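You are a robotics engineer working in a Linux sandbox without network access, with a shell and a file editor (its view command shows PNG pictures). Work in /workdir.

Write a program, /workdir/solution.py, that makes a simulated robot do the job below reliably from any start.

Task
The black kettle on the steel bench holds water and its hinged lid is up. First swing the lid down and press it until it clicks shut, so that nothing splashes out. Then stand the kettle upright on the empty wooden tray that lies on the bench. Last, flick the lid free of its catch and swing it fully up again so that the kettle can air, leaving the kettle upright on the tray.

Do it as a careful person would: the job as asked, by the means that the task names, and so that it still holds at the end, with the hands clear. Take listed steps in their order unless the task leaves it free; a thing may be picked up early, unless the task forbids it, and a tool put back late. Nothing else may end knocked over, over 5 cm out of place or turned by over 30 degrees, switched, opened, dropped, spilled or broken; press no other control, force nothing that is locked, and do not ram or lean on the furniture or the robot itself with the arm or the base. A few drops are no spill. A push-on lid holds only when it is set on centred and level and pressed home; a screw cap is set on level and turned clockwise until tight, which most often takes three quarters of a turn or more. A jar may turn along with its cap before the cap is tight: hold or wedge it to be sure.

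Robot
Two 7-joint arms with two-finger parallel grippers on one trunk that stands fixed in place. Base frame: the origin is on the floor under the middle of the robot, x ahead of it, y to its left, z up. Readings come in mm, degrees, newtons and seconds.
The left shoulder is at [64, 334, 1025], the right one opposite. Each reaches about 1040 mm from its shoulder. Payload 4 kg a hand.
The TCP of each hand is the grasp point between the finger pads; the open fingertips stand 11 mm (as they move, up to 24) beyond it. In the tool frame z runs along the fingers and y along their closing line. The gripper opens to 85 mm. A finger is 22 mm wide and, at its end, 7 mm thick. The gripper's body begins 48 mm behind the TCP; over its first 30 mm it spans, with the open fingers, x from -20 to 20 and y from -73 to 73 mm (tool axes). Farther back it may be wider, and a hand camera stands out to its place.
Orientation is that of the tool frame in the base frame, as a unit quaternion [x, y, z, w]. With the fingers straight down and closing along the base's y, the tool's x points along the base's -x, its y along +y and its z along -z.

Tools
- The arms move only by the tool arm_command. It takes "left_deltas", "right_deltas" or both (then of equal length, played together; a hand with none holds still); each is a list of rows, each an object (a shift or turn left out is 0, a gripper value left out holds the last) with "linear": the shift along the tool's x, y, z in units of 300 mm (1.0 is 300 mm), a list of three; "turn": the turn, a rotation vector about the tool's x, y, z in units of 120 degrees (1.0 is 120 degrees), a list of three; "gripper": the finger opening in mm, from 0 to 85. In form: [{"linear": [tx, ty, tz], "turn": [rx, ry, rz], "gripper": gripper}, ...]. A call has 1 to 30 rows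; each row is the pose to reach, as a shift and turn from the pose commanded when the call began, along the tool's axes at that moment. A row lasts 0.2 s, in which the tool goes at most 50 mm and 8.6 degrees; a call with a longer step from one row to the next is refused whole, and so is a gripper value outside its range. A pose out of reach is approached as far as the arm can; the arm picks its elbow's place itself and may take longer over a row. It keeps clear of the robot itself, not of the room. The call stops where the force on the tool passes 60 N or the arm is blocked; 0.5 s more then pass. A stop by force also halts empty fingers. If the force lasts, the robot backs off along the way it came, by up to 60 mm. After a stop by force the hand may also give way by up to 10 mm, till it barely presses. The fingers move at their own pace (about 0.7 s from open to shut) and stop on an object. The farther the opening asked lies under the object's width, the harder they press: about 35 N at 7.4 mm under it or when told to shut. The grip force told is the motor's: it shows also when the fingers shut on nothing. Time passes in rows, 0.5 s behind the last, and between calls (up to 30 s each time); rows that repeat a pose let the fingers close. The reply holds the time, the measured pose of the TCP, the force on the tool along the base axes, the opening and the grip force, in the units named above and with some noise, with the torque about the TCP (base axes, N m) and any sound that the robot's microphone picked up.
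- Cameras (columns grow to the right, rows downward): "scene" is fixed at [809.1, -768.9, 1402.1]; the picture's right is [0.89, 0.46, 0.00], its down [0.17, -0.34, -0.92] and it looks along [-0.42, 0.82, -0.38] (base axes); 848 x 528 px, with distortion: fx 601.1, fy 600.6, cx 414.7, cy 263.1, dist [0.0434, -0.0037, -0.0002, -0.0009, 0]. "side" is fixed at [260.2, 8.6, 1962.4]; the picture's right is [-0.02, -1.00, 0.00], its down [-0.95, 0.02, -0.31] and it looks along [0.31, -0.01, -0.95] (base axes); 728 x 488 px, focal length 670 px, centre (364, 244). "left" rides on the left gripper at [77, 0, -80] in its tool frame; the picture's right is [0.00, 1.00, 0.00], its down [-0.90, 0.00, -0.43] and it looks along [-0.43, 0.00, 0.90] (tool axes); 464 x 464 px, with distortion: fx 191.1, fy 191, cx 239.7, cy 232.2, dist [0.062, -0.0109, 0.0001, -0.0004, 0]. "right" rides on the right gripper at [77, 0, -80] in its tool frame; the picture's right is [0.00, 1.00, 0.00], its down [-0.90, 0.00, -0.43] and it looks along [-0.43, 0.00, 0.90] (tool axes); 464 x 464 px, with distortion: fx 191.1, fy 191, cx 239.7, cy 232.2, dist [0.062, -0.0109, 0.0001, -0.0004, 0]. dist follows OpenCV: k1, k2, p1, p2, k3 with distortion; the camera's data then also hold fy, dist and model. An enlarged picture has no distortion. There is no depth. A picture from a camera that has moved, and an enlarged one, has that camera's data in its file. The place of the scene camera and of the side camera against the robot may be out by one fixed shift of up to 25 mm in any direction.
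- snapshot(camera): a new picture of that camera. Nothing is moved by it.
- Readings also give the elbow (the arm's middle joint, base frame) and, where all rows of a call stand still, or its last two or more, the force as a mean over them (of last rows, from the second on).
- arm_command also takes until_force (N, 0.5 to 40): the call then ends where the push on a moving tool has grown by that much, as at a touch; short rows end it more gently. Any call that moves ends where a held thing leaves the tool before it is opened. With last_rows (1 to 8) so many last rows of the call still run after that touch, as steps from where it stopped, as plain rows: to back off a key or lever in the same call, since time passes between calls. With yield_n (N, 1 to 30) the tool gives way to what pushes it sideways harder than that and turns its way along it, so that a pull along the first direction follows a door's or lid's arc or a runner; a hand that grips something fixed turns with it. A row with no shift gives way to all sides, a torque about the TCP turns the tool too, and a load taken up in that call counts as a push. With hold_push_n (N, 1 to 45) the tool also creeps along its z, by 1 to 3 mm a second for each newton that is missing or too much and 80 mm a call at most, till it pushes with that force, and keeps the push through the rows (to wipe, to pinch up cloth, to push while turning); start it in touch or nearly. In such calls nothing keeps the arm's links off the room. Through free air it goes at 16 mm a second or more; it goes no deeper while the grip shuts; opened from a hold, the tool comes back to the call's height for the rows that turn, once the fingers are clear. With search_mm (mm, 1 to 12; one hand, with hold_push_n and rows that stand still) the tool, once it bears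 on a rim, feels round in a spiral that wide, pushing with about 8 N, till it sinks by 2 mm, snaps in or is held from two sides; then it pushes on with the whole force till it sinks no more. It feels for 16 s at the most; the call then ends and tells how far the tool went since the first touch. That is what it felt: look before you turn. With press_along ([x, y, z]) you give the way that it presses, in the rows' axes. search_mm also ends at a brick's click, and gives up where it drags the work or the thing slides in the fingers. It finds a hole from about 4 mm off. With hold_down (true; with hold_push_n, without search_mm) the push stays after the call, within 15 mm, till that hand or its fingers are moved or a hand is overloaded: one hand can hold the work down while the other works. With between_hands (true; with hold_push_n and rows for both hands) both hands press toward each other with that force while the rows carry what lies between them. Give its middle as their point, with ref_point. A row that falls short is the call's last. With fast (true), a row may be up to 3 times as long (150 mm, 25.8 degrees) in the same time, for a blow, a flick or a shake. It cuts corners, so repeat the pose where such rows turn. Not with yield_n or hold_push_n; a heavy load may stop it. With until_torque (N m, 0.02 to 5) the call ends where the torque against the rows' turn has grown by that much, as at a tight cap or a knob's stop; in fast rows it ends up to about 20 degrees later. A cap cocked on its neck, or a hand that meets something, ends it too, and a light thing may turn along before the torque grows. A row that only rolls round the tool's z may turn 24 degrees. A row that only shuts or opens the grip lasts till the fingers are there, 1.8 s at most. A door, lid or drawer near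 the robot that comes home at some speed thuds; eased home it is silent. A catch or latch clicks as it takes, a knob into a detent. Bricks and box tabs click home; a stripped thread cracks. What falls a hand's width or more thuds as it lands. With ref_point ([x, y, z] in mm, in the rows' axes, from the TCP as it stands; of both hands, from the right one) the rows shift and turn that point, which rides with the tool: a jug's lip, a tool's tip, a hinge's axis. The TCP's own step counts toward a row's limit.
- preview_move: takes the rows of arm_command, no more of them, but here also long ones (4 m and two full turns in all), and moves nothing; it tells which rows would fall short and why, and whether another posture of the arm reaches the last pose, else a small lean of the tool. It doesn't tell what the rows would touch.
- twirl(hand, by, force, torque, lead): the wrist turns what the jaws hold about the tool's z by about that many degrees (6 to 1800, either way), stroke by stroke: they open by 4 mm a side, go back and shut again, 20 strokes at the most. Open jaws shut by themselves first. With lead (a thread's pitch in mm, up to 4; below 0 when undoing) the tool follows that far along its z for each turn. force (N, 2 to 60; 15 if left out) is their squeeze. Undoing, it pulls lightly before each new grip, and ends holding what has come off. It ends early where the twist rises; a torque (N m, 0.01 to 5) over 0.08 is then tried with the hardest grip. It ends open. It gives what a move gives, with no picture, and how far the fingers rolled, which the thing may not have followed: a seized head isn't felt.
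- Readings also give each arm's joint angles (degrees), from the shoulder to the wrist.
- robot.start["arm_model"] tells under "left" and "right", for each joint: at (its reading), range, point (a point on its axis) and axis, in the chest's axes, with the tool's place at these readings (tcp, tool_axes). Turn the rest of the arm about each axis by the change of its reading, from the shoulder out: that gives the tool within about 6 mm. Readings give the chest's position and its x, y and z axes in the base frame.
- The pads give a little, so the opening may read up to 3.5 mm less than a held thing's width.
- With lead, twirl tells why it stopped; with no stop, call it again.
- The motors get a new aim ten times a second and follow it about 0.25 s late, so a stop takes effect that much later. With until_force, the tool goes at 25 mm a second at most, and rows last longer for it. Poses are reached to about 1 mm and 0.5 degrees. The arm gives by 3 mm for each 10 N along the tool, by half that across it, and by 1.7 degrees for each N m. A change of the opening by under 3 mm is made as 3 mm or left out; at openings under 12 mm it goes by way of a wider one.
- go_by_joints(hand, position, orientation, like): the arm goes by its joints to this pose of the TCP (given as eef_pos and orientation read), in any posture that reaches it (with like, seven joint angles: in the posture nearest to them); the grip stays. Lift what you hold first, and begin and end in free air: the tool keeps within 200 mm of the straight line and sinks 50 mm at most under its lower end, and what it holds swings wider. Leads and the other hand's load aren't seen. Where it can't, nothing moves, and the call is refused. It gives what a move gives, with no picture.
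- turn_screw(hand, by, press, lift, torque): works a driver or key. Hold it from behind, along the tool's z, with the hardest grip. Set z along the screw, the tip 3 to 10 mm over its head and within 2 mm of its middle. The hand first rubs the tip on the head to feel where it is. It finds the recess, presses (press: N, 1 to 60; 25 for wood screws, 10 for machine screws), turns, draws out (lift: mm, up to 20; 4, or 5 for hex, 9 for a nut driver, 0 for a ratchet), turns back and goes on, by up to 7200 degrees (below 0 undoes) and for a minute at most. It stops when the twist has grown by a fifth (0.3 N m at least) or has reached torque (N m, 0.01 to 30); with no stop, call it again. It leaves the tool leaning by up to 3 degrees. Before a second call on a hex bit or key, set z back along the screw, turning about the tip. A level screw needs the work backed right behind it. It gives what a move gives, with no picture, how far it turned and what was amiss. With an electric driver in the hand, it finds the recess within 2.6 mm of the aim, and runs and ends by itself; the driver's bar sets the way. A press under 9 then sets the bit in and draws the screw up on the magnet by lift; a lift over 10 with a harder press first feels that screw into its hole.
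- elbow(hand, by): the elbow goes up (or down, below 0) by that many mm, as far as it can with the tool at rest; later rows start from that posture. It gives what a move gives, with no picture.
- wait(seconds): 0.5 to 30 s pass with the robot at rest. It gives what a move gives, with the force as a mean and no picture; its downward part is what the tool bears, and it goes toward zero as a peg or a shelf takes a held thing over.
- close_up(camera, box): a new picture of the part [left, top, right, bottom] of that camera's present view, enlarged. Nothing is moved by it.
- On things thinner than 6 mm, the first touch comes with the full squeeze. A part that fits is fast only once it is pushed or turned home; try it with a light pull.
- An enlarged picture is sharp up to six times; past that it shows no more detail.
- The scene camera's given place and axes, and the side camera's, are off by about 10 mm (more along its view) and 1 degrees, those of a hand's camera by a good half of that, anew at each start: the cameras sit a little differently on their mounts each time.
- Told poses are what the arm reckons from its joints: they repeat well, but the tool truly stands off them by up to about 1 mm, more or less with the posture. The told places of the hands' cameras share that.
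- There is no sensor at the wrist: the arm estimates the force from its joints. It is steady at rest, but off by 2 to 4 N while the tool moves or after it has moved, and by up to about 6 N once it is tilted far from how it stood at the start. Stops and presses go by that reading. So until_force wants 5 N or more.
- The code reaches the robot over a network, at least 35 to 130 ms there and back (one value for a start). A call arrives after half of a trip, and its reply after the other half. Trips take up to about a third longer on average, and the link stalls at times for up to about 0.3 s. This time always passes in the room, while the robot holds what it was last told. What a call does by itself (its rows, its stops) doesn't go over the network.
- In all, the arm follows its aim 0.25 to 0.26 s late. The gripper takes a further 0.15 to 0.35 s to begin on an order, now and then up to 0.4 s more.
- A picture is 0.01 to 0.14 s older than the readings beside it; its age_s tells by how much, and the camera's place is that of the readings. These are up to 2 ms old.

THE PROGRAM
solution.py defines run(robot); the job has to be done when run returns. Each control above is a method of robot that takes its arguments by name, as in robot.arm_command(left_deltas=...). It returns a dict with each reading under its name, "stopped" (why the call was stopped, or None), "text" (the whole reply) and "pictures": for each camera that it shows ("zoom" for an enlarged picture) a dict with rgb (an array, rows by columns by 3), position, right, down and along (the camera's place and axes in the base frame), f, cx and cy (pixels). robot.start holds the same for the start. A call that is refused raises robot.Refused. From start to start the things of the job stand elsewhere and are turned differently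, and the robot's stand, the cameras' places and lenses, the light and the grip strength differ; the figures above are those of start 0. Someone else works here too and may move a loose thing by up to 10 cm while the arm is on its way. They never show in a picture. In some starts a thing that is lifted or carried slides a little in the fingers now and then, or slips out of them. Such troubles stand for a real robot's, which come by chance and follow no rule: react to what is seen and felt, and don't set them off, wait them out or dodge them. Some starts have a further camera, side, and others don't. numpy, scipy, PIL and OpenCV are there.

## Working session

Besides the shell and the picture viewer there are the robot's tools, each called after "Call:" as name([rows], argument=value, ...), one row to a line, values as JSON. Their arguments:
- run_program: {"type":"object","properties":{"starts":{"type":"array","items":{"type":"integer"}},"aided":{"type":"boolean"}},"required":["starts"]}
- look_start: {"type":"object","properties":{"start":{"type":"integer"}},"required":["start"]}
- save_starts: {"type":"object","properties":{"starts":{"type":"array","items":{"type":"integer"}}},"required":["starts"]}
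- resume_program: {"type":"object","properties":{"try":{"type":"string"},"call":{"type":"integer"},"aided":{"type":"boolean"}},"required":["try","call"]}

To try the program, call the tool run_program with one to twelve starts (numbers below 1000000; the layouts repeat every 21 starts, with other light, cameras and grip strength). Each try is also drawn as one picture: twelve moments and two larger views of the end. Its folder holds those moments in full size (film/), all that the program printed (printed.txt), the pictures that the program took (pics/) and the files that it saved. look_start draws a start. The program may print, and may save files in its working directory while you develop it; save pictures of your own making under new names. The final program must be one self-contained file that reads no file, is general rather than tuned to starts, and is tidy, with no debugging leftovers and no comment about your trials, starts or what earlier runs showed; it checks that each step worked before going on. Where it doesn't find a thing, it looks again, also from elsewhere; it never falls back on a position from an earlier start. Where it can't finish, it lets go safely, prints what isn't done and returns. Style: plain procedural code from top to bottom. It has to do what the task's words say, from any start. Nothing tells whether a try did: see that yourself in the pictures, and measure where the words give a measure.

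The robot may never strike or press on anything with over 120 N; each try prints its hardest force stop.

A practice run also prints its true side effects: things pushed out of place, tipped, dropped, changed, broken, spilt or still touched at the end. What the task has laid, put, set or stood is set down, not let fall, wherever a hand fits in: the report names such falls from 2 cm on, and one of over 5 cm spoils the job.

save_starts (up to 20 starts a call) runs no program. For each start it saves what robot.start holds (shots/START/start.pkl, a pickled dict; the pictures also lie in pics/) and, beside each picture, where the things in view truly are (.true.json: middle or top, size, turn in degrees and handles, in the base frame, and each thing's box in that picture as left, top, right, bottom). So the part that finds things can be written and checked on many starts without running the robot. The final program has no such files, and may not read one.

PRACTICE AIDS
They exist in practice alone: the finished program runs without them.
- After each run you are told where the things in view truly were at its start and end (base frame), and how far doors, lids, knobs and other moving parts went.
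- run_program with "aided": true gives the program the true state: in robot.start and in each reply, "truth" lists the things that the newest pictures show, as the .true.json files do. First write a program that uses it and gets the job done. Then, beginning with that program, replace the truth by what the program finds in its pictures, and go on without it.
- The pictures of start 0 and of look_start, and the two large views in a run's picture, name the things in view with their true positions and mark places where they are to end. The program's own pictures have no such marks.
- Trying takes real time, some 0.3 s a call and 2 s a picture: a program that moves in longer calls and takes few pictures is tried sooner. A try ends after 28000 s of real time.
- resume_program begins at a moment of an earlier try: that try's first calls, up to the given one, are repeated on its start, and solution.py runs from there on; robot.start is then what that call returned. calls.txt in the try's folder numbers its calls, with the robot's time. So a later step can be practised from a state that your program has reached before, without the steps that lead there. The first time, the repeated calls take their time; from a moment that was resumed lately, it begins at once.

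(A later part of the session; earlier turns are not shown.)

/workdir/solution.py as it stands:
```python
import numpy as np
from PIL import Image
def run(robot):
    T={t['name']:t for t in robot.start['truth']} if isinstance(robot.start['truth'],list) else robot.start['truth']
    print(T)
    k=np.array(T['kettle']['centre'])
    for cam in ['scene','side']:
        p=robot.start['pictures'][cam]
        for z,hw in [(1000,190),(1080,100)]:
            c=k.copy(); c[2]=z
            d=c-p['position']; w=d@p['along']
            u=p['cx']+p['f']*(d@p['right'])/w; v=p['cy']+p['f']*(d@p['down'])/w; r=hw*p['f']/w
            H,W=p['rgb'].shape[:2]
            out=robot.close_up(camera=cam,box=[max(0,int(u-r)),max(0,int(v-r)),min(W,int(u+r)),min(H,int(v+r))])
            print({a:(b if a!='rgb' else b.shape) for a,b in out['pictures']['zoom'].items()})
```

View /workdir/pics/z.png

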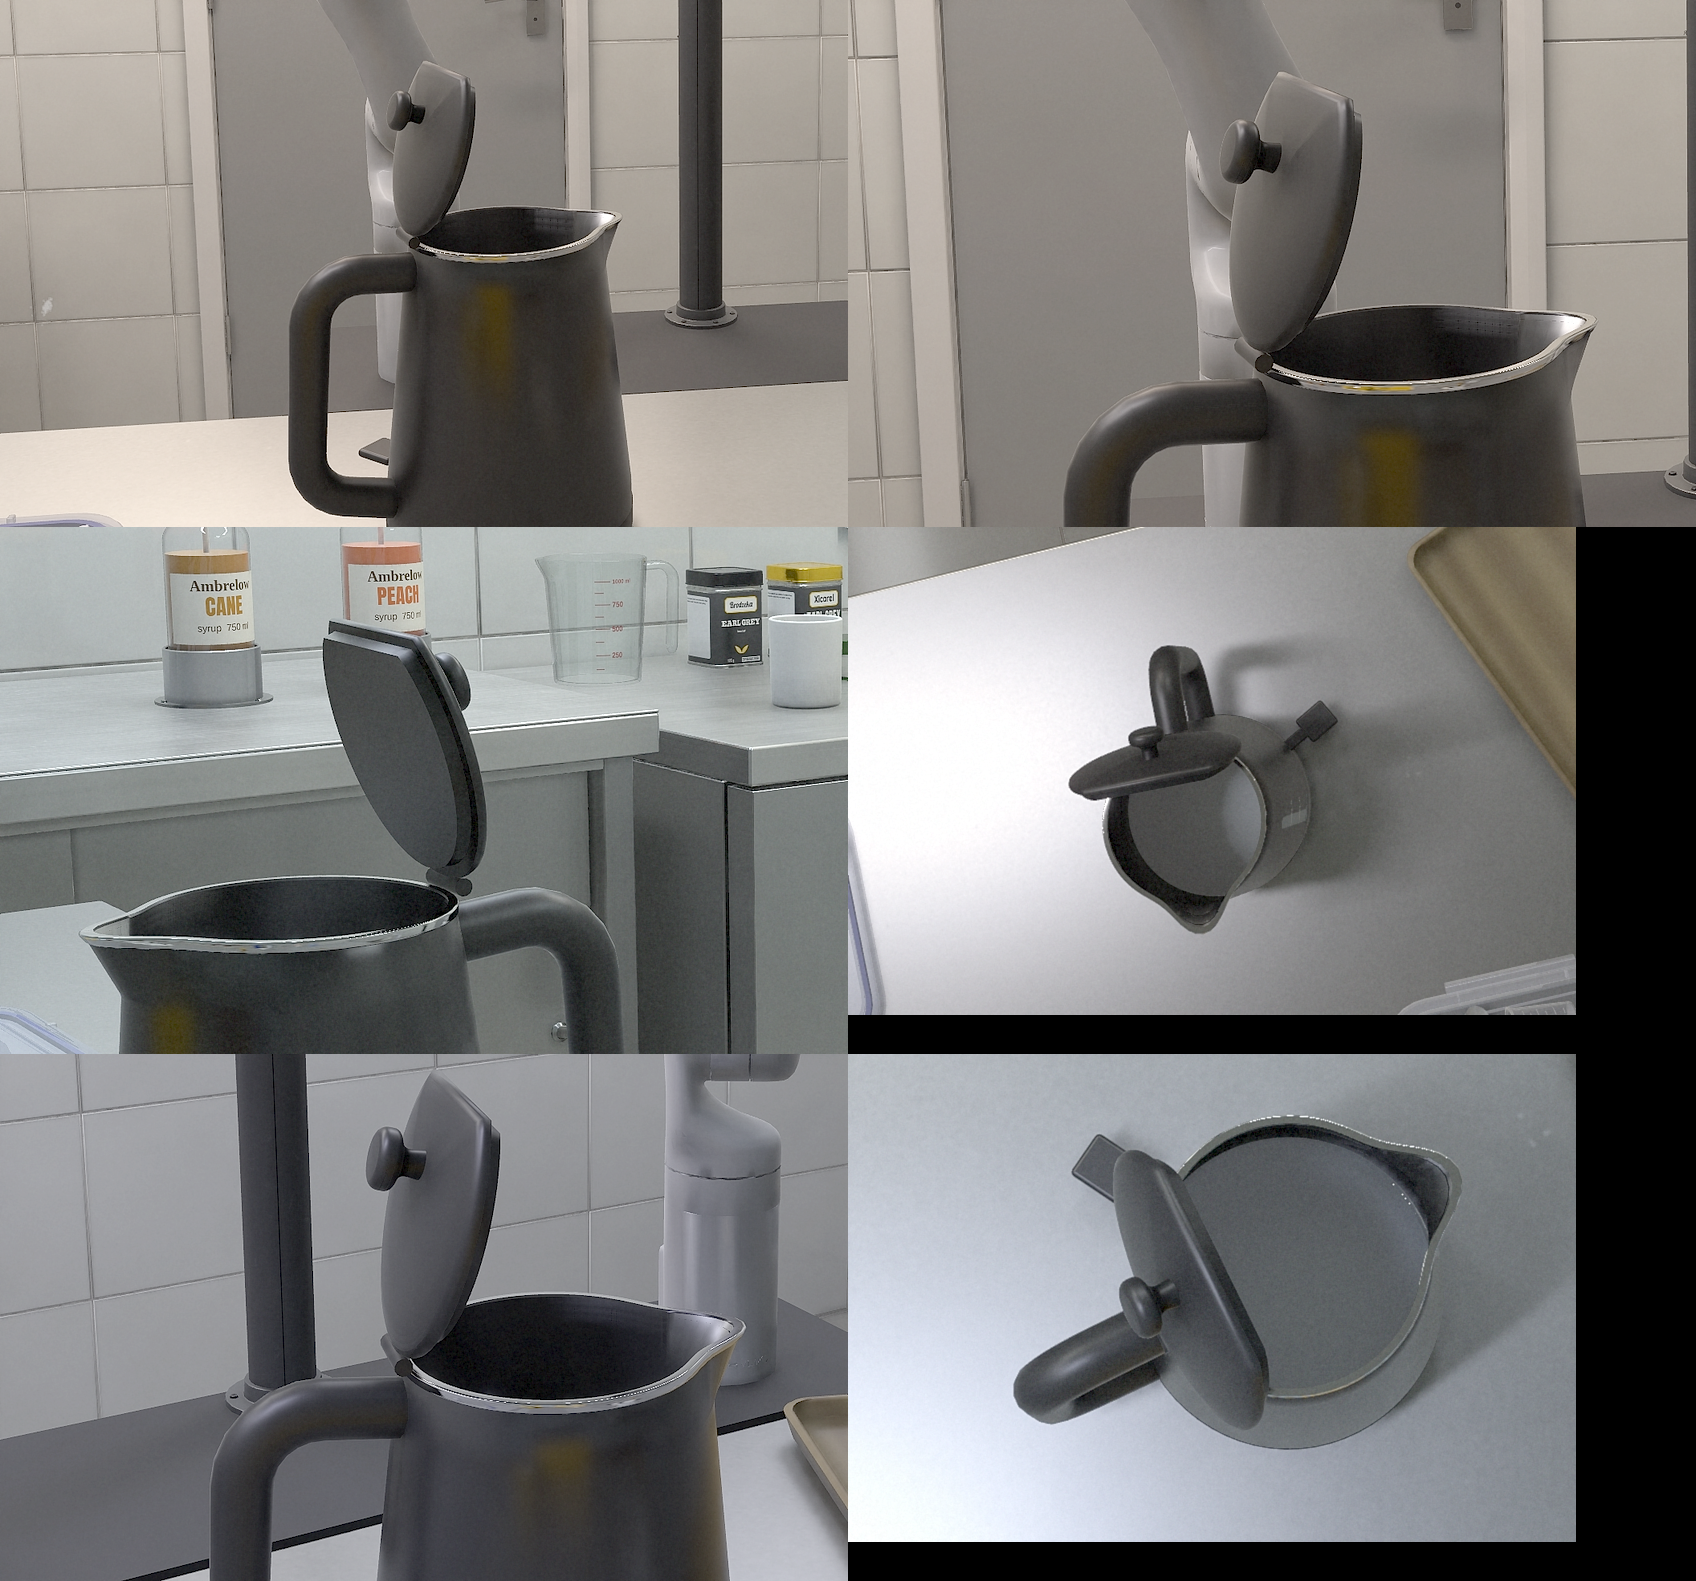

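```bash
cd /workdir; cat > dev/base.py <<'E'
import numpy as np, pickle
from scipy.spatial.transform import Rotation as Rot
np.set_printoptions(precision=1,suppress=True,linewidth=200)
S={}
UP=np.array([0,0,1.])
def unit(v): v=np.asarray(v,float); return v/np.linalg.norm(v)
def rot(axis,deg): return Rot.from_rotvec(unit(axis)*np.radians(deg)).as_matrix()
def hdir(deg): return np.array([np.cos(np.radians(deg)),np.sin(np.radians(deg)),0])
def frame(z,y):
    z=unit(z); y=unit(y-z*(np.asarray(y)@z)); return np.column_stack([np.cross(y,z),y,z])
def init(robot):
    S['robot']=robot; S['last']=robot.start; S['truth']={}; upd(robot.start)
def upd(r):
    if 'left_eef_pos' in r: S['last']=r
    for t in r.get('truth',[]) or []: S['truth'][t['name']]=t
    return r
def pose(h):
    r=S['last']; return np.array(r[h+'_eef_pos'],float),Rot.from_quat(r[h+'_orientation']).as_matrix()
def rows_for(p0,R0,poses,grip=None):
    rows=[]
    for p,R in poses:
        row={'linear':(R0.T@(p-p0)/300).tolist(),'turn':(Rot.from_matrix(R0.T@R).as_rotvec()/np.radians(120)).tolist()}
        if grip is not None: row['gripper']=float(grip)
        rows.append(row)
    return rows
def dense(p0,R0,way,mm,deg):
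    out=[]
    for p,R in way:
        rv=Rot.from_matrix(R0.T@R).as_rotvec()
        n=max(1,int(np.ceil(max(np.linalg.norm(p-p0)/mm,np.degrees(np.linalg.norm(rv))/deg))))
        for i in range(1,n+1): out.append((p0+(p-p0)*i/n,R0@Rot.from_rotvec(rv*i/n).as_matrix()))
        p0,R0=p,R
    return out
def go(h,way,grip=None,mm=40,deg=7.5,**kw):
    p0,R0=pose(h); ps=dense(p0,R0,way,mm,deg)
    while ps:
        ch,ps=ps[:20],ps[20:]
        r=upd(S['robot'].arm_command(**{h+'_deltas':rows_for(p0,R0,ch,grip)},**kw))
        p0,R0=ch[-1]
        if r['stopped']: break
    return r
def grip(h,g):
    return upd(S['robot'].arm_command(**{h+'_deltas':[{'gripper':float(g)}]}))
def joints(h,p,R,like=None):
    kw={} if like is None else {'like':[float(a) for a in like]}
    return upd(S['robot'].go_by_joints(hand=h,position=[float(a) for a in p],orientation=Rot.from_matrix(R).as_quat().tolist(),**kw))
def show(tag,h,snap=None):
    r=S['last']
    if snap: upd(S['robot'].snapshot(camera=snap))
    k=S['truth'].get('kettle',{}); l=S['truth'].get('kettle lid',{})
    extra=[x for x in r['text'].split('\n') if not x.startswith(('left_','right_','chest','t:'))]
    print(tag,'t',r['t'],'p',r[h+'_eef_pos'],'F',r[h+'_ft_force'],'M',r[h+'_moment'],'gap',r[h+'_finger_gap'],r[h+'_grip_force'],'stop',r['stopped'],extra,'| K',k.get('centre'),k.get('yaw'),'tilt',k.get('tilt'),k.get('foot_top_z'),'lid',l.get('now'))
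def kettle():
    k=S['truth']['kettle']; l=S['truth']['kettle lid']; u=hdir(k['yaw'])
    c=np.array(k['centre'])-31.5*u; c[2]=k['foot_top_z'][0]
    return c,u
def lidpt(c,u,ang,r,h):
    a=np.radians(ang); return c+62*u+199*UP+r*(-u*np.cos(a)+UP*np.sin(a))+h*(u*np.sin(a)+UP*np.cos(a))
E
cat > dev/e1.py <<'E'
def run(robot):
    init(robot); h='right'
    c,u=kettle(); v=np.cross(UP,u)
    t=np.radians(35)
    R=frame(-u*np.sin(t)-UP*np.cos(t),-v)
    print(R)
    z=R[:,2]
    p=lidpt(c,u,75,74,60)-20*z
    r=go(h,[(p,R)],grip=0); print(r.keys(), list(r['pictures'])); print(r['text'])
    show('pre',h,'scene')
    for a in [75,65,50,35,20,10]:
        go(h,[(lidpt(c,u,a,74,32)-22*z,R)],mm=10); show(f'a{a}',h,'scene')
    for i in range(7):
        p,_=pose(h)
        r=go(h,[(p-4*UP,R)],mm=2,until_force=25); show(f'press{i}',h,'side')
        if r['stopped']: break
    print(r['text'])
    p,_=pose(h)
    go(h,[(p+40*UP,R)]); show('up',h,'scene')
E
cat dev/base.py dev/e1.py > solution.py
```

```text
(no output)
```

Call:
run_program(starts=[2], aided=true)

```text
start 2: the program ran to its end; ended at 17 s after 30 calls; force stops 0; side effects: none; picture: runs/004_start2/film.png
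truly, at the start (base frame, mm): kettle lid middle [587.0, -211.0, 1105.0], turned to 74.9 degrees (shut 0.0, open 82.0); kettle middle [602.0, -211.0, 948.0], turned 177.0 degrees; wood tray top [587.0, 151.0, 856.0], turned 22.0 degrees; wooden tray middle [587.0, 151.0, 861.0], turned 22.0 degrees
truly, at the end (base frame, mm): kettle lid middle [630.0, -213.0, 1049.0], turned to -0.0 degrees (shut 0.0, open 82.0); kettle middle [602.0, -211.0, 948.0], turned 177.0 degrees; wood tray top [587.0, 151.0, 856.0], turned 22.0 degrees; kettle switch middle [583.0, -114.0, 872.0], turned to 0.0 degrees (shut 0.0, open 14.0); measuring cup middle [876.0, -75.0, 882.0], turned 10.0 degrees; china spoon middle [914.0, -44.0, 859.0], turned 176.0 degrees; right box clip middle [984.0, -124.0, 922.0], turned to 197.0 degrees (shut 0.0, open 198.0); measuring cup middle [886.0, 14.0, 876.0], turned -157.0 degrees; middle bench drawer middle [511.0, -85.0, 724.0], slid to 0.0 (shut 0.0, open 340.0); wooden tray middle [587.0, 151.0, 861.0], turned 22.0 degrees
truly, parts that move: kettle lid turns from 0 (shut) to 82 (open) degrees: 74.9 at the start, -0 to 74.9 on the way, -0 at the end; kettle switch turns from 0 (shut) to 14 (open) degrees: 0 at the start, 0 to 0 on the way, 0 at the end; middle bench drawer slides from 0 (shut) to 340 (open) mm: 0 at the start, 0 to 0 on the way, 0 at the end; right box clip turns from 0 (shut) to 198 (open) degrees: 197 at the start, 197 to 197 on the way, 197 at the end
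[602.0, -211.0, 948.0] 177.0 tilt 0 [850.0, 1046.0] lid -0.0
press1 t 10.9 p [626.4, -212.5, 1103.9] F [-0.8, 2.1, 1.4] M [-0.31, -0.06, -0.08] gap 0.0 27.1 stop None ["right joints allow a turn about the tool's z of: [360.0, -20.0]"] | K [602.0, -211.0, 948.0] 177.0 tilt 0 [850.0, 1046.0] lid -0.0
press2 t 12.1 p [626.0, -212.5, 1099.3] F [-0.8, 2.4, 0.1] M [-0.37, -0.24, -0.01] gap 0.0 27.8 stop None ["right joints allow a turn about the tool's z of: [360.0, -20.0]"] | K [602.0, -211.0, 948.0] 177.0 tilt 0 [850.0, 1046.0] lid -0.0
press3 t 13.1 p [626.1, -212.6, 1098.1] F [-0.9, 2.2, 3.0] M [-0.24, -0.24, -0.07] gap 0.0 24.6 stop None ["right joints allow a turn about the tool's z of: [360.0, -20.0]"] | K [602.0, -211.0, 948.0] 177.0 tilt 0 [850.0, 1046.0] lid -0.0
press4 t 14.1 p [626.1, -212.7, 1098.0] F [-2.1, 2.1, 7.5] M [-0.29, -0.29, -0.03] gap 0.0 25.2 stop None ["right joints allow a turn about the tool's z of: [360.0, -20.0]"] | K [602.0, -211.0, 948.0] 177.0 tilt 0 [850.0, 1046.0] lid -0.0
press5 t 15.1 p [626.2, -212.6, 1097.9] F [-4.1, 2.1, 12.5] M [-0.34, -0.29, -0.05] gap 0.0 24.5 stop None ["right joints allow a turn about the tool's z of: [360.0, -20.0]"] | K [602.0, -211.0, 948.0] 177.0 tilt 0 [850.0, 1046.0] lid -0.0
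press6 t 16.1 p [626.1, -212.6, 1097.7] F [-5.9, 1.6, 17.4] M [-0.37, -0.3, -0.05] gap 0.0 24.9 stop None ["right joints allow a turn about the tool's z of: [360.0, -20.0]"] | K [602.0, -211.0, 948.0] 177.0 tilt 0 [850.0, 1046.0] lid -0.0
t: 16.1
left_eef_pos: [369.9, 66.3, 1237.9]
left_orientation: [0.0, 1.0, 0.0, 0.0]
left_ft_force: [-0.3, 0.1, -0.1]
left_moment: [0.0, -0.06, -0.14]
left_finger_gap: 85.3
left_grip_force: 0.2
left_joint angles: [35.2, 16.4, -8.4, 51.7, 2.6, 112.1, 137.8]
left_elbow: [159.2, 267.0, 1429.1]
right_eef_pos: [626.1, -212.6, 1097.7]
right_orientation: [0.025, 0.952, -0.007, 0.306]
right_ft_force: [-5.9, 1.6, 17.4]
right_moment: [-0.37, -0.3, -0.05]
right_finger_gap: 0.0
right_grip_force: 24.9
right_joint angles: [36.9, 14.6, 24.6, 91.8, 6.3, 40.9, 158.7]
right_elbow: [150.1, -270.0, 1430.9]
right joints allow a turn about the tool's z of: [360.0, -20.0]
chest position: [-0.5, 0.1, 1024.9]
chest axes: [[1.0, 0.0, 0.0005], [0.0, 1.0, -0.0001], [-0.0005, 0.0001, 1.0]]
up t 17.1 p [626.6, -211.4, 1123.7] F [-0.9, 0.8, 0.2] M [-0.08, -0.23, 0.06] gap 0.0 27.5 stop None ["right joints allow a turn about the tool's z of: [360.0, -20.0]"] | K [602.0, -211.0, 948.0] 177.0 tilt 0 [850.0, 1046.0] lid -0.0
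```

```bash
cd /workdir; head -48 runs/004_start2/printed.txt | cut -c1-330 | grep -v -E '^(left_|chest)'; ls runs/004_start2/pics | head -30
```

```text
[[-0.8  0.1  0.6]
 [ 0.   1.  -0. ]
 [-0.6  0.  -0.8]]
dict_keys(['stopped', 'text', 't', 'left_eef_pos', 'left_orientation', 'left_ft_force', 'left_moment', 'left_finger_gap', 'left_grip_force', 'left_joint angles', 'left_elbow', 'right_eef_pos', 'right_orientation', 'right_ft_force', 'right_moment', 'right_finger_gap', 'right_grip_force', 'right_joint angles', 'right_elbow', "righ
t: 1.8
right_eef_pos: [521.0, -206.4, 1152.9]
right_orientation: [0.023, 0.954, -0.007, 0.299]
right_ft_force: [-1.3, 0.6, -0.3]
right_moment: [-0.1, -0.24, -0.04]
right_finger_gap: 0.0
right_grip_force: 27.0
right_joint angles: [45.0, -0.3, 20.2, 97.3, 19.5, 53.0, 144.8]
right_elbow: [64.0, -334.1, 1446.0]
right joints allow a turn about the tool's z of: [320.0, -30.0]
pre t 1.8 p [521.0, -206.4, 1152.9] F [-1.3, 0.6, -0.3] M [-0.1, -0.24, -0.04] gap 0.0 27.0 stop None ["right joints allow a turn about the tool's z of: [320.0, -30.0]"] | K [602.0, -211.0, 948.0] 177.0 tilt 0 [850.0, 1046.0] lid 74.9
a75 t 3.0 p [547.9, -208.7, 1145.9] F [-0.9, 2.0, 0.3] M [-0.27, -0.27, 0.0] gap 0.0 27.1 stop None ["right joints allow a turn about the tool's z of: [320.0, -20.0]"] | K [602.0, -211.0, 948.0] 177.0 tilt 0 [850.0, 1046.0] lid -0.0
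a65 t 4.0 p [560.8, -208.3, 1147.8] F [-0.7, 2.8, -0.7] M [-0.42, -0.23, -0.06] gap 0.0 27.7 stop None ["right joints allow a turn about the tool's z of: [330.0, -20.0]"] | K [602.0, -211.0, 948.0] 177.0 tilt 0 [850.0, 1046.0] lid -0.0
a50 t 5.4 p [582.2, -210.6, 1144.4] F [-0.5, 1.9, 0.4] M [-0.27, -0.2, -0.06] gap 0.0 27.4 stop None ["right joints allow a turn about the tool's z of: [360.0, -20.0]"] | K [602.0, -211.0, 948.0] 177.0 tilt 0 [850.0, 1046.0] lid -0.0
a35 t 6.7 p [601.3, -210.9, 1135.4] F [-1.4, 2.6, 0.2] M [-0.34, -0.23, -0.02] gap 0.0 27.3 stop None ["right joints allow a turn about the tool's z of: [360.0, -20.0]"] | K [602.0, -211.0, 948.0] 177.0 tilt 0 [850.0, 1046.0] lid -0.0
a20 t 7.9 p [617.2, -211.4, 1122.4] F [-2.9, 0.8, 1.3] M [-0.14, -0.37, 0.04] gap 0.0 27.6 stop None ["right joints allow a turn about the tool's z of: [360.0, -20.0]"] | K [602.0, -211.0, 948.0] 177.0 tilt 0 [850.0, 1046.0] lid -0.0
a10 t 8.9 p [626.4, -212.7, 1111.9] F [-1.2, 2.0, 1.4] M [-0.3, -0.23, -0.06] gap 0.0 27.3 stop None ["right joints allow a turn about the tool's z of: [360.0, -20.0]"] | K [602.0, -211.0, 948.0] 177.0 tilt 0 [850.0, 1046.0] lid -0.0
press0 t 9.9 p [626.1, -212.6, 1108.0] F [-1.8, 2.0, 2.0] M [-0.28, -0.16, -0.09] gap 0.0 27.3 stop None ["right joints allow a turn about the tool's z of: [360.0, -20.0]"] | K [602.0, -211.0, 948.0] 177.0 tilt 0 [850.0, 1046.0] lid -0.0
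press1 t 10.9 p [626.4, -212.5, 1103.9] F [-0.8, 2.1, 1.4] M [-0.31, -0.06, -0.08] gap 0.0 27.1 stop None ["right joints allow a turn about the tool's z of: [360.0, -20.0]"] | K [602.0, -211.0, 948.0] 177.0 tilt 0 [850.0, 1046.0] lid -0.0
press2 t 12.1 p [626.0, -212.5, 1099.3] F [-0.8, 2.4, 0.1] M [-0.37, -0.24, -0.01] gap 0.0 27.8 stop None ["right joints allow a turn about the tool's z of: [360.0, -20.0]"] | K [602.0, -211.0, 948.0] 177.0 tilt 0 [850.0, 1046.0] lid -0.0
press3 t 13.1 p [626.1, -212.6, 1098.1] F [-0.9, 2.2, 3.0] M [-0.24, -0.24, -0.07] gap 0.0 24.6 stop None ["right joints allow a turn about the tool's z of: [360.0, -20.0]"] | K [602.0, -211.0, 948.0] 177.0 tilt 0 [850.0, 1046.0] lid -0.0
press4 t 14.1 p [626.1, -212.7, 1098.0] F [-2.1, 2.1, 7.5] M [-0.29, -0.29, -0.03] gap 0.0 25.2 stop None ["right joints allow a turn about the tool's z of: [360.0, -20.0]"] | K [602.0, -211.0, 948.0] 177.0 tilt 0 [850.0, 1046.0] lid -0.0
press5 t 15.1 p [626.2, -212.6, 1097.9] F [-4.1, 2.1, 12.5] M [-0.34, -0.29, -0.05] gap 0.0 24.5 stop None ["right joints allow a turn about the tool's z of: [360.0, -20.0]"] | K [602.0, -211.0, 948.0] 177.0 tilt 0 [850.0, 1046.0] lid -0.0
press6 t 16.1 p [626.1, -212.6, 1097.7] F [-5.9, 1.6, 17.4] M [-0.37, -0.3, -0.05] gap 0.0 24.9 stop None ["right joints allow a turn about the tool's z of: [360.0, -20.0]"] | K [602.0, -211.0, 948.0] 177.0 tilt 0 [850.0, 1046.0] lid -0.0
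t: 16.1
right_eef_pos: [626.1, -212.6, 1097.7]
000_left.json
000_left.png
000_right.json
000_right.png
000_scene.json
000_scene.png
000_side.json
000_side.png
002_scene.json
002_scene.png
004_scene.json
004_scene.png
006_scene.json
006_scene.png
008_scene.json
008_scene.png
010_scene.json
010_scene.png
012_scene.json
012_scene.png
014_scene.json
014_scene.png
016_side.json
016_side.png
018_side.json
018_side.png
020_side.json
020_side.png
022_side.json
022_side.png
```

View /workdir/runs/004_start2/film.png

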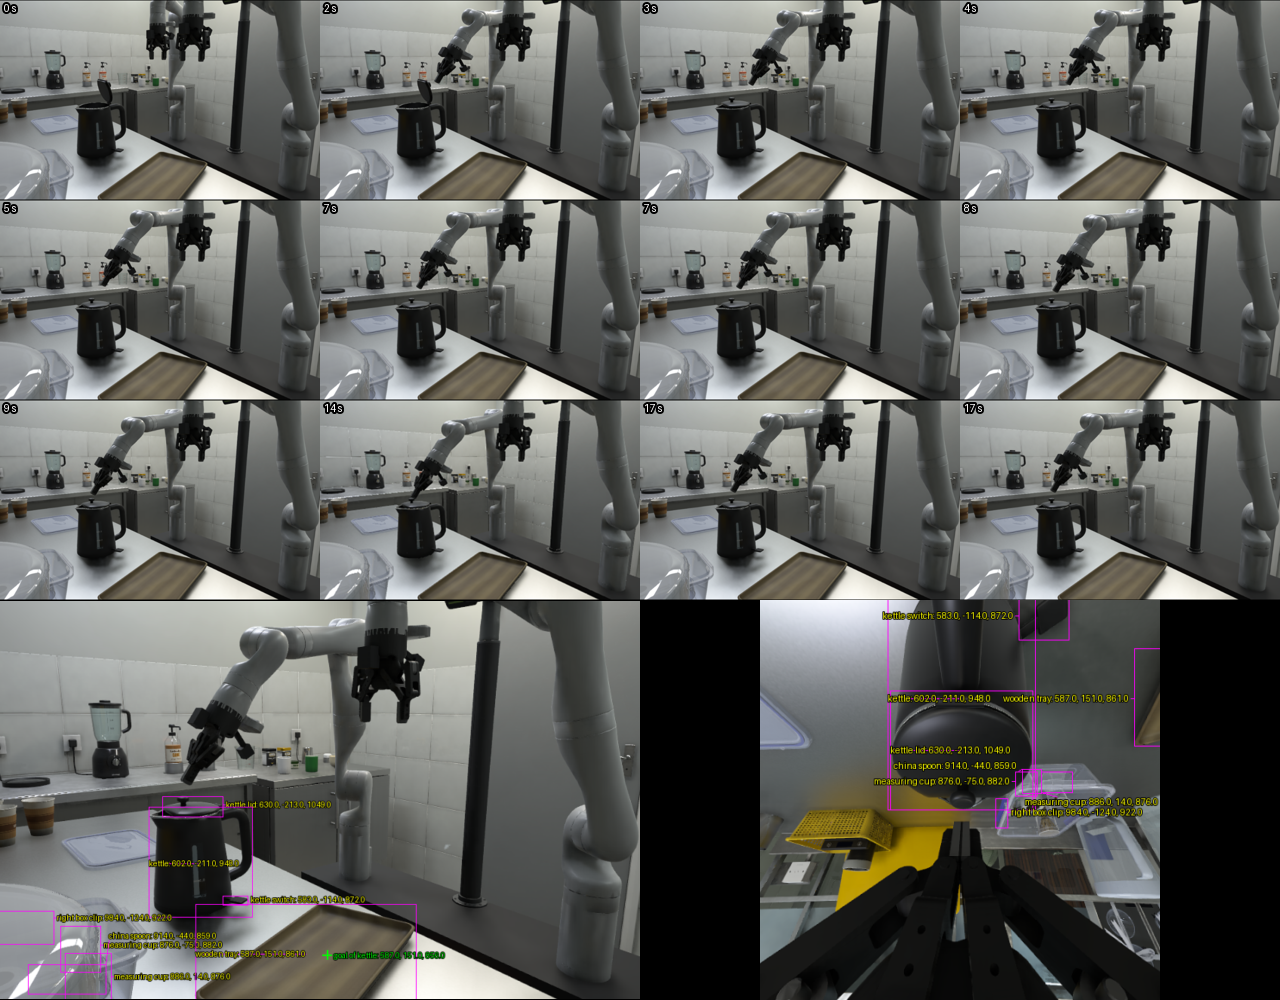

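```bash
cd /workdir; cat runs/004_start2/calls.txt | head -12; python3 - <<'E'
s=open('/workdir/dev/base.py').read()
s=s.replace("""    if 'left_eef_pos' in r: S['last']=r
""","""    if 'left_eef_pos' in r: S['last']=r
    ex=[x for x in r['text'].split('\\n') if not x.startswith(('left_','right_','chest','t:','right joints','left joints'))]
    if ex: print('   >>',r.get('t'),ex,[k for k in r if not k.startswith(('left','right','chest')) and k not in('t','text','stopped','pictures','truth','arm_model')])
""")
s=s.replace("S['truth']={}; upd(robot.start)","S['truth']={}; upd(robot.start); S['cmd']={h:pose(h) for h in ('left','right')}")
s=s.replace("p0,R0=pose(h); ps=dense","p0,R0=S['cmd'][h]; ps=dense")
s=s.replace("""        p0,R0=ch[-1]
        if r['stopped']: break
""","""        p0,R0=ch[-1]; S['cmd'][h]=(p0,R0)
        if r['stopped']: S['cmd'][h]=pose(h); break
""")
s=s.replace("""    return upd(S['robot'].go_by""","""    S['cmd'][h]=(np.array(p),R)
    return upd(S['robot'].go_by""")
s=s.replace("r['stopped'],extra,","r['stopped'],")
open('/workdir/dev/base.py','w').write(s)
E
cat > dev/e1.py <<'E'
def run(robot):
    init(robot); h='right'
    c,u=kettle(); v=np.cross(UP,u)
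    t=np.radians(35)
    R=frame(-u*np.sin(t)-UP*np.cos(t),-v)
    z=R[:,2]
    p=lidpt(c,u,75,74,60)-20*z
    r=go(h,[(p,R)],grip=0)
    show('pre',h,'scene')
    for d in [44,40,38,36,34,32,30,28,26]:
        go(h,[(lidpt(c,u,75,74,d)-22*z,R)],mm=2); show(f'd{d}',h,'scene')
        if S['truth']['kettle lid']['now']<5: break
    upd(robot.wait(seconds=1))
    go(h,[(lidpt(c,u,0,74,40)+20*UP-22*z,R),(lidpt(c,u,0,74,40)-22*z,R)],mm=10); show(f'over',h,'scene')
    r=go(h,[(lidpt(c,u,0,74,0)-22*z,R)],mm=2,until_force=30); show(f'press',h,'side')
    p,_=pose(h)
    go(h,[(p+40*UP,R)]); show('up',h,'scene')
    # open by the knob
    R=frame(-u*np.sin(t)-UP*np.cos(t),-v)
    go(h,[(lidpt(c,u,0,74,70)-30*z,R)],grip=50)
    go(h,[(lidpt(c,u,0,74,26)-8*z,R)],mm=10); show('at knob',h,'scene')
    upd(robot.close_up(camera='scene',box=[180,200,360,320]))
    grip(h,0); show('gripped',h)
    upd(robot.close_up(camera='scene',box=[180,200,360,320]))
    for a in [2,4,6,8,10,14,20,30,45,60,70,75,80,84]:
        go(h,[(lidpt(c,u,a,74,26)-8*z,R)],mm=5); show(f'a{a}',h,'scene')
    grip(h,50); show('let go',h,'scene')
    p,_=pose(h)
    go(h,[(p-60*z,R)]); show('back',h,'scene')
    upd(robot.wait(seconds=3));show('end',h,'scene')
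E
cat dev/base.py dev/e1.py > solution.py
```

```text
1 1.8 s arm_command
2 1.8 s snapshot
3 3.0 s arm_command
4 3.1 s snapshot
5 4.0 s arm_command
6 4.3 s snapshot
7 5.4 s arm_command
8 5.5 s snapshot
9 6.7 s arm_command
10 6.7 s snapshot
11 7.9 s arm_command
12 7.9 s snapshot
```

Call:
run_program(starts=[2], aided=true)

```text
start 2: the program ran to its end; ended at 46 s after 59 calls; force stops 0; side effects: none; picture: runs/005_start2/film.png
truly, at the start (base frame, mm): kettle lid middle [587.0, -211.0, 1105.0], turned to 74.9 degrees (shut 0.0, open 82.0); kettle middle [602.0, -211.0, 948.0], turned 177.0 degrees; wood tray top [587.0, 151.0, 856.0], turned 22.0 degrees; wooden tray middle [587.0, 151.0, 861.0], turned 22.0 degrees
truly, at the end (base frame, mm): kettle lid middle [626.0, -214.0, 1049.0], turned to -0.0 degrees (shut 0.0, open 82.0); kettle middle [598.0, -212.0, 948.0], turned 177.0 degrees; wood tray top [587.0, 151.0, 856.0], turned 22.0 degrees; kettle switch middle [579.0, -114.0, 872.0], turned to 0.0 degrees (shut 0.0, open 14.0); wooden tray middle [587.0, 151.0, 861.0], turned 22.0 degrees
truly, parts that move: kettle lid turns from 0 (shut) to 82 (open) degrees: 74.9 at the start, 0 to 74.9 on the way, -0 at the end; kettle switch turns from 0 (shut) to 14 (open) degrees: 0 at the start, 0 to 0 on the way, 0 at the end; middle bench drawer slides from 0 (shut) to 340 (open) mm: 0 at the start, 0 to 0 on the way, 0 at the end; right box clip turns from 0 (shut) to 198 (open) degrees: 197 at the start, 197 to 197 on the way, 197 at the end
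.3 stop None | K [602.0, -212.0, 948.0] 177.0 tilt 0 [850.0, 1046.0] lid 7.6
   >> None ['taken'] ['taken']
a14 t 29.2 p [634.4, -212.6, 1097.4] F [3.8, 1.9, -0.6] M [-0.17, -0.47, 0.02] gap 23.5 35.1 stop None | K [601.0, -212.0, 948.0] 177.0 tilt 0 [850.0, 1046.0] lid 11.5
   >> None ['taken'] ['taken']
a20 t 30.2 p [629.8, -212.3, 1104.8] F [3.3, 1.7, 1.0] M [-0.31, -0.35, -0.08] gap 23.5 34.7 stop None | K [601.0, -212.0, 948.0] 177.0 tilt 0 [850.0, 1046.0] lid 18.0
   >> None ['taken'] ['taken']
a30 t 31.4 p [620.8, -211.9, 1115.3] F [3.2, 2.3, 1.9] M [-0.3, -0.45, -0.08] gap 23.5 35.0 stop None | K [601.0, -212.0, 948.0] 177.0 tilt 0 [850.0, 1047.0] lid 28.2
   >> None ['taken'] ['taken']
a45 t 33.1 p [603.7, -210.9, 1128.8] F [3.4, 2.6, 4.0] M [-0.43, -0.4, -0.11] gap 23.5 34.5 stop None | K [602.0, -212.0, 948.0] 177.0 tilt 0 [850.0, 1046.0] lid 45.0
   >> None ['taken'] ['taken']
a60 t 34.7 p [584.6, -210.2, 1135.2] F [3.6, 0.8, 3.7] M [-0.2, -0.51, -0.05] gap 23.5 34.7 stop None | K [600.0, -212.0, 949.0] 177.0 tilt 1 [849.0, 1049.0] lid 56.1
   >> None ['taken'] ['taken']
a70 t 35.9 p [570.5, -208.9, 1135.4] F [1.8, 0.7, 2.7] M [-0.13, -0.68, 0.04] gap 23.5 35.0 stop None | K [593.0, -211.0, 951.0] 177.0 tilt 5 [844.0, 1058.0] lid 52.4
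   >> None ['taken'] ['taken']
a75 t 37.0 p [564.0, -209.0, 1135.2] F [1.4, 1.9, 2.6] M [-0.17, -0.57, -0.1] gap 23.5 35.0 stop None | K [589.0, -211.0, 952.0] 177.0 tilt 7 [842.0, 1062.0] lid 50.8
   >> None ['taken'] ['taken']
a80 t 38.0 p [557.0, -208.2, 1134.8] F [1.3, 1.4, 2.5] M [-0.12, -0.58, -0.02] gap 23.5 34.6 stop None | K [585.0, -211.0, 953.0] 177.0 tilt 9 [840.0, 1066.0] lid 48.8
   >> None ['taken'] ['taken']
a84 t 39.0 p [550.8, -208.1, 1134.3] F [2.0, 0.6, 3.1] M [0.0, -0.32, 0.02] gap 23.5 34.5 stop None | K [582.0, -211.0, 954.0] 177.0 tilt 10 [838.0, 1070.0] lid 47.1
   >> 40.7 ['heard: click'] ['heard']
   >> None ['taken'] ['taken']
let go t 40.7 p [550.5, -208.6, 1134.1] F [-2.7, 0.3, -1.1] M [-0.02, -0.58, 0.04] gap 50.5 0.1 stop None | K [598.0, -212.0, 948.0] 177.0 tilt 0 [850.0, 1046.0] lid -0.0
   >> None ['taken'] ['taken']
back t 41.8 p [517.4, -205.8, 1183.9] F [-0.3, 0.9, -1.9] M [-0.14, -0.29, 0.04] gap 50.5 0.1 stop None | K [598.0, -212.0, 948.0] 177.0 tilt 0 [850.0, 1046.0] lid -0.0
   >> None ['taken'] ['taken']
end t 45.4 p [517.8, -205.8, 1183.6] F [-0.4, 1.0, -1.9] M [-0.14, -0.29, 0.06] gap 50.5 0.0 stop None | K [598.0, -212.0, 948.0] 177.0 tilt 0 [850.0, 1046.0] lid -0.0
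```

```bash
cd /workdir; cat runs/005_start2/printed.txt | cut -c1-230 | head -24
```

```text
   >> None ['taken'] ['taken']
pre t 1.8 p [521.0, -206.4, 1152.9] F [-1.3, 0.6, -0.3] M [-0.1, -0.24, -0.04] gap 0.0 27.0 stop None | K [602.0, -211.0, 948.0] 177.0 tilt 0 [850.0, 1046.0] lid 74.9
   >> None ['taken'] ['taken']
d44 t 4.0 p [535.3, -207.2, 1149.7] F [-1.3, 1.8, 0.6] M [-0.35, -0.26, 0.07] gap 0.0 27.1 stop None | K [602.0, -211.0, 948.0] 177.0 tilt 0 [850.0, 1046.0] lid 74.9
   >> None ['taken'] ['taken']
d40 t 5.4 p [539.4, -207.8, 1148.6] F [-0.8, 1.3, 0.9] M [-0.16, -0.1, 0.04] gap 0.0 27.7 stop None | K [602.0, -211.0, 948.0] 177.0 tilt 0 [850.0, 1046.0] lid 74.9
   >> None ['taken'] ['taken']
d38 t 6.3 p [541.3, -207.4, 1148.2] F [-0.6, 1.7, 0.4] M [-0.25, -0.19, -0.03] gap 0.0 27.4 stop None | K [602.0, -211.0, 948.0] 177.0 tilt 0 [850.0, 1046.0] lid 74.9
   >> None ['taken'] ['taken']
d36 t 7.1 p [543.8, -207.9, 1147.9] F [-0.8, 2.4, 0.2] M [-0.36, -0.18, -0.2] gap 0.0 26.9 stop None | K [602.0, -211.0, 948.0] 177.0 tilt 0 [850.0, 1046.0] lid 74.9
   >> 8.1 ['heard: click'] ['heard']
   >> None ['taken'] ['taken']
d34 t 8.1 p [545.1, -207.7, 1146.9] F [-1.3, 2.1, 0.5] M [-0.23, -0.25, -0.12] gap 0.0 27.2 stop None | K [602.0, -211.0, 948.0] 177.0 tilt 0 [850.0, 1046.0] lid -0.0
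   >> None ['taken'] ['taken']
over t 12.7 p [633.2, -212.2, 1106.9] F [-2.0, 1.4, 0.4] M [-0.19, -0.4, 0.01] gap 0.0 27.6 stop None | K [602.0, -211.0, 948.0] 177.0 tilt 0 [850.0, 1046.0] lid -0.0
   >> 16.5 ["stopped in row 16 (right hand): the force on the tool changed by as much as was asked; the commanded pose now lies on the row's line, as far along as the tool got"] ['stopped in row 16 (right hand)']
   >> None ['taken'] ['taken']
press t 16.5 p [633.1, -212.4, 1102.3] F [-3.8, 0.6, 2.1] M [-0.13, -0.43, 0.06] gap 0.0 24.7 stop stopped in row 16 (right hand): the force on the tool changed by as much as was asked; the commanded pose now lies on the row's lin
   >> None ['taken'] ['taken']
up t 18.1 p [634.2, -212.0, 1142.2] F [-2.1, 1.5, -1.1] M [-0.23, -0.47, -0.13] gap 0.0 27.9 stop None | K [602.0, -211.0, 948.0] 177.0 tilt 0 [850.0, 1046.0] lid -0.0
   >> None ['taken'] ['taken']
at knob t 22.1 p [641.4, -213.3, 1079.9] F [-0.3, 2.0, 1.0] M [-0.3, -0.07, -0.04] gap 49.6 0.1 stop None | K [602.0, -211.0, 948.0] 177.0 tilt 0 [850.0, 1046.0] lid -0.0
   >> None ['4.39 times; it has an f, cx and cy of its own'] ['4.39 times; it has an f, cx and cy of its own']
gripped t 24.1 p [641.1, -212.7, 1082.4] F [-0.8, 2.3, 2.9] M [-0.11, -0.13, -0.06] gap 23.5 35.0 stop None | K [602.0, -211.0, 948.0] 177.0 tilt 0 [850.0, 1046.0] lid -0.0
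```

```bash
cd /workdir; cat runs/005_start2/printed.txt | grep -v taken | cut -c1-200 | sed -n 14,26p; python3 - <<'E'
from PIL import Image
import glob
fs=sorted(glob.glob(f'/workdir/runs/005_start2/pics/*zoom*.png'))
M=Image.new('RGB',(848*2,527))
for i,f in enumerate(fs):
    im=Image.open(f).point(lambda v:int(255*(v/255)**0.6)); M.paste(im,(848*(i%2),527*(i//2)))
M.save('/workdir/pics/z.png')
E
```

```text
gripped t 24.1 p [641.1, -212.7, 1082.4] F [-0.8, 2.3, 2.9] M [-0.11, -0.13, -0.06] gap 23.5 35.0 stop None | K [602.0, -211.0, 948.0] 177.0 tilt 0 [850.0, 1046.0] lid -0.0
   >> None ['4.39 times; it has an f, cx and cy of its own'] ['4.39 times; it has an f, cx and cy of its own']
a2 t 24.9 p [641.1, -212.7, 1082.4] F [1.9, 2.8, 0.1] M [-0.04, -0.2, -0.07] gap 23.5 34.5 stop None | K [602.0, -211.0, 948.0] 177.0 tilt 0 [850.0, 1046.0] lid -0.0
a4 t 25.8 p [640.6, -212.6, 1084.6] F [3.1, 2.6, -1.5] M [-0.05, -0.2, -0.12] gap 23.5 34.3 stop None | K [602.0, -212.0, 948.0] 177.0 tilt 0 [850.0, 1046.0] lid 1.5
a6 t 26.6 p [639.3, -212.8, 1087.2] F [3.6, 2.5, -1.4] M [-0.01, -0.3, -0.07] gap 23.5 35.4 stop None | K [602.0, -212.0, 948.0] 177.0 tilt 0 [850.0, 1046.0] lid 3.6
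a8 t 27.4 p [638.2, -212.8, 1090.3] F [3.4, 1.6, -1.1] M [-0.14, -0.34, 0.01] gap 23.5 34.7 stop None | K [602.0, -212.0, 948.0] 177.0 tilt 0 [850.0, 1046.0] lid 6.1
a10 t 28.2 p [637.3, -212.8, 1092.2] F [3.4, 1.8, -1.5] M [-0.27, -0.4, -0.08] gap 23.5 35.3 stop None | K [602.0, -212.0, 948.0] 177.0 tilt 0 [850.0, 1046.0] lid 7.6
a14 t 29.2 p [634.4, -212.6, 1097.4] F [3.8, 1.9, -0.6] M [-0.17, -0.47, 0.02] gap 23.5 35.1 stop None | K [601.0, -212.0, 948.0] 177.0 tilt 0 [850.0, 1046.0] lid 11.5
a20 t 30.2 p [629.8, -212.3, 1104.8] F [3.3, 1.7, 1.0] M [-0.31, -0.35, -0.08] gap 23.5 34.7 stop None | K [601.0, -212.0, 948.0] 177.0 tilt 0 [850.0, 1046.0] lid 18.0
a30 t 31.4 p [620.8, -211.9, 1115.3] F [3.2, 2.3, 1.9] M [-0.3, -0.45, -0.08] gap 23.5 35.0 stop None | K [601.0, -212.0, 948.0] 177.0 tilt 0 [850.0, 1047.0] lid 28.2
a45 t 33.1 p [603.7, -210.9, 1128.8] F [3.4, 2.6, 4.0] M [-0.43, -0.4, -0.11] gap 23.5 34.5 stop None | K [602.0, -212.0, 948.0] 177.0 tilt 0 [850.0, 1046.0] lid 45.0
a60 t 34.7 p [584.6, -210.2, 1135.2] F [3.6, 0.8, 3.7] M [-0.2, -0.51, -0.05] gap 23.5 34.7 stop None | K [600.0, -212.0, 949.0] 177.0 tilt 1 [849.0, 1049.0] lid 56.1
a70 t 35.9 p [570.5, -208.9, 1135.4] F [1.8, 0.7, 2.7] M [-0.13, -0.68, 0.04] gap 23.5 35.0 stop None | K [593.0, -211.0, 951.0] 177.0 tilt 5 [844.0, 1058.0] lid 52.4
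```

View /workdir/pics/z.png

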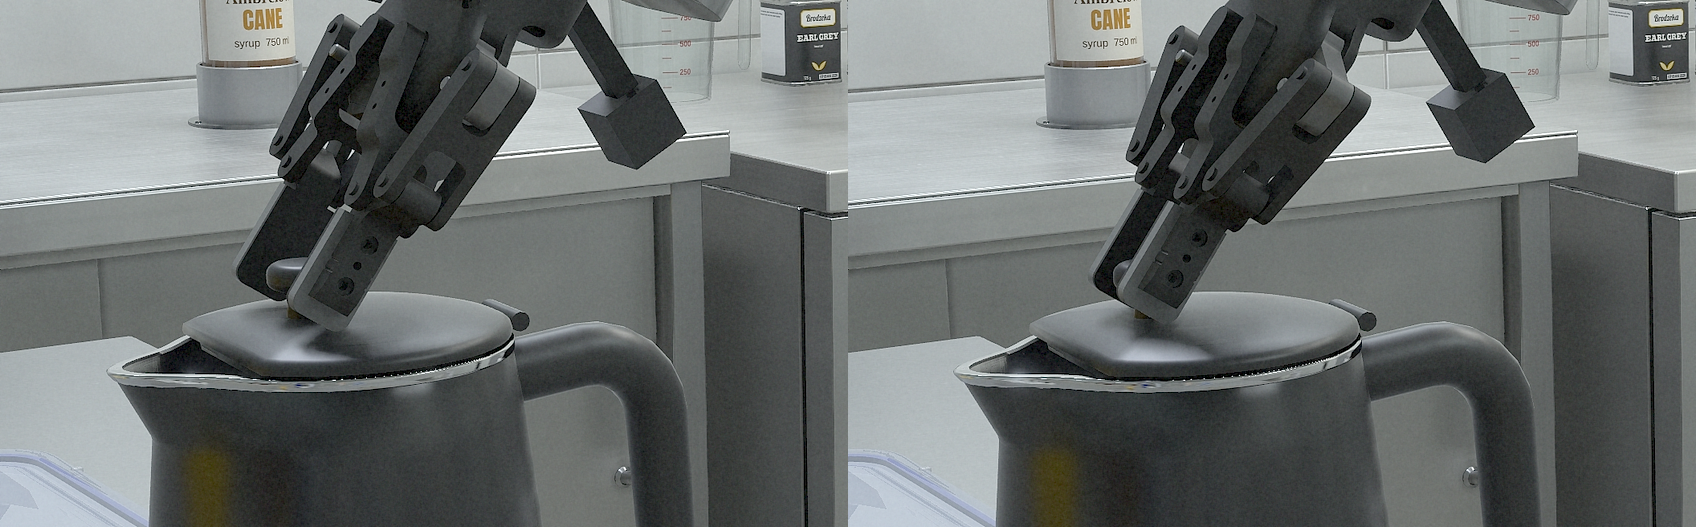

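```bash
cd /workdir; sed -i "s/'right joints','left joints'))\]/'right joints','left joints','taken')) and 'times;' not in x]/; s/    if ex: print('   >>',r.get('t'),ex,.*/    if ex: print('   >>',r.get('t'),[x[:110] for x in ex])/; s/'stop',r\['stopped'\],/'stop',bool(r['stopped']),/" dev/base.py
cat > dev/e2.py <<'E'
def pitchR(u,phi,camup=False):
    t=np.radians(phi); v=np.cross(UP,u)
    return frame(-u*np.sin(t)-UP*np.cos(t),v if camup else -v)
def run(robot):
    init(robot); h='right'
    c,u=kettle(); v=np.cross(UP,u)
    R=pitchR(u,35); z=R[:,2]
    go(h,[(lidpt(c,u,75,74,60)-20*z,R)],grip=0)
    go(h,[(lidpt(c,u,75,74,25)-22*z,R)],mm=10); show('shut',h,'scene')
    for phi,gx,gz in [(0,100,170),(0,122,155),(30,118,160),(60,122,140),(85,124,125)]:
        c,u=kettle()
        R=pitchR(u,phi,phi>80); z=R[:,2]; g=c+gx*u+gz*UP
        if phi>80:
            joints(h,g-60*z+40*UP,R)
        go(h,[(g-70*z,R)],grip=60)
        go(h,[(g,R)],mm=20); upd(robot.wait(seconds=0.5)); show(f'--at {phi} {gx} {gz}',h)
        grip(h,0); upd(robot.wait(seconds=0.5)); show('gripped',h,'scene')
        go(h,[(g+45*UP,R)],mm=8); upd(robot.wait(seconds=0.5));show('lifted',h,'scene')
        print('tool tilt',np.degrees(Rot.from_matrix(pose(h)[1]@R.T).as_rotvec()))
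        upd(robot.wait(seconds=6)); show('waited',h,'scene')
        upd(robot.close_up(camera='scene',box=[130,150,480,400]))
        go(h,[(g,R)],mm=8); grip(h,60); show('down',h,'scene')
        go(h,[(g-70*z,R)])
E
cat dev/base.py dev/e2.py > solution.py
```

```text
(no output)
```

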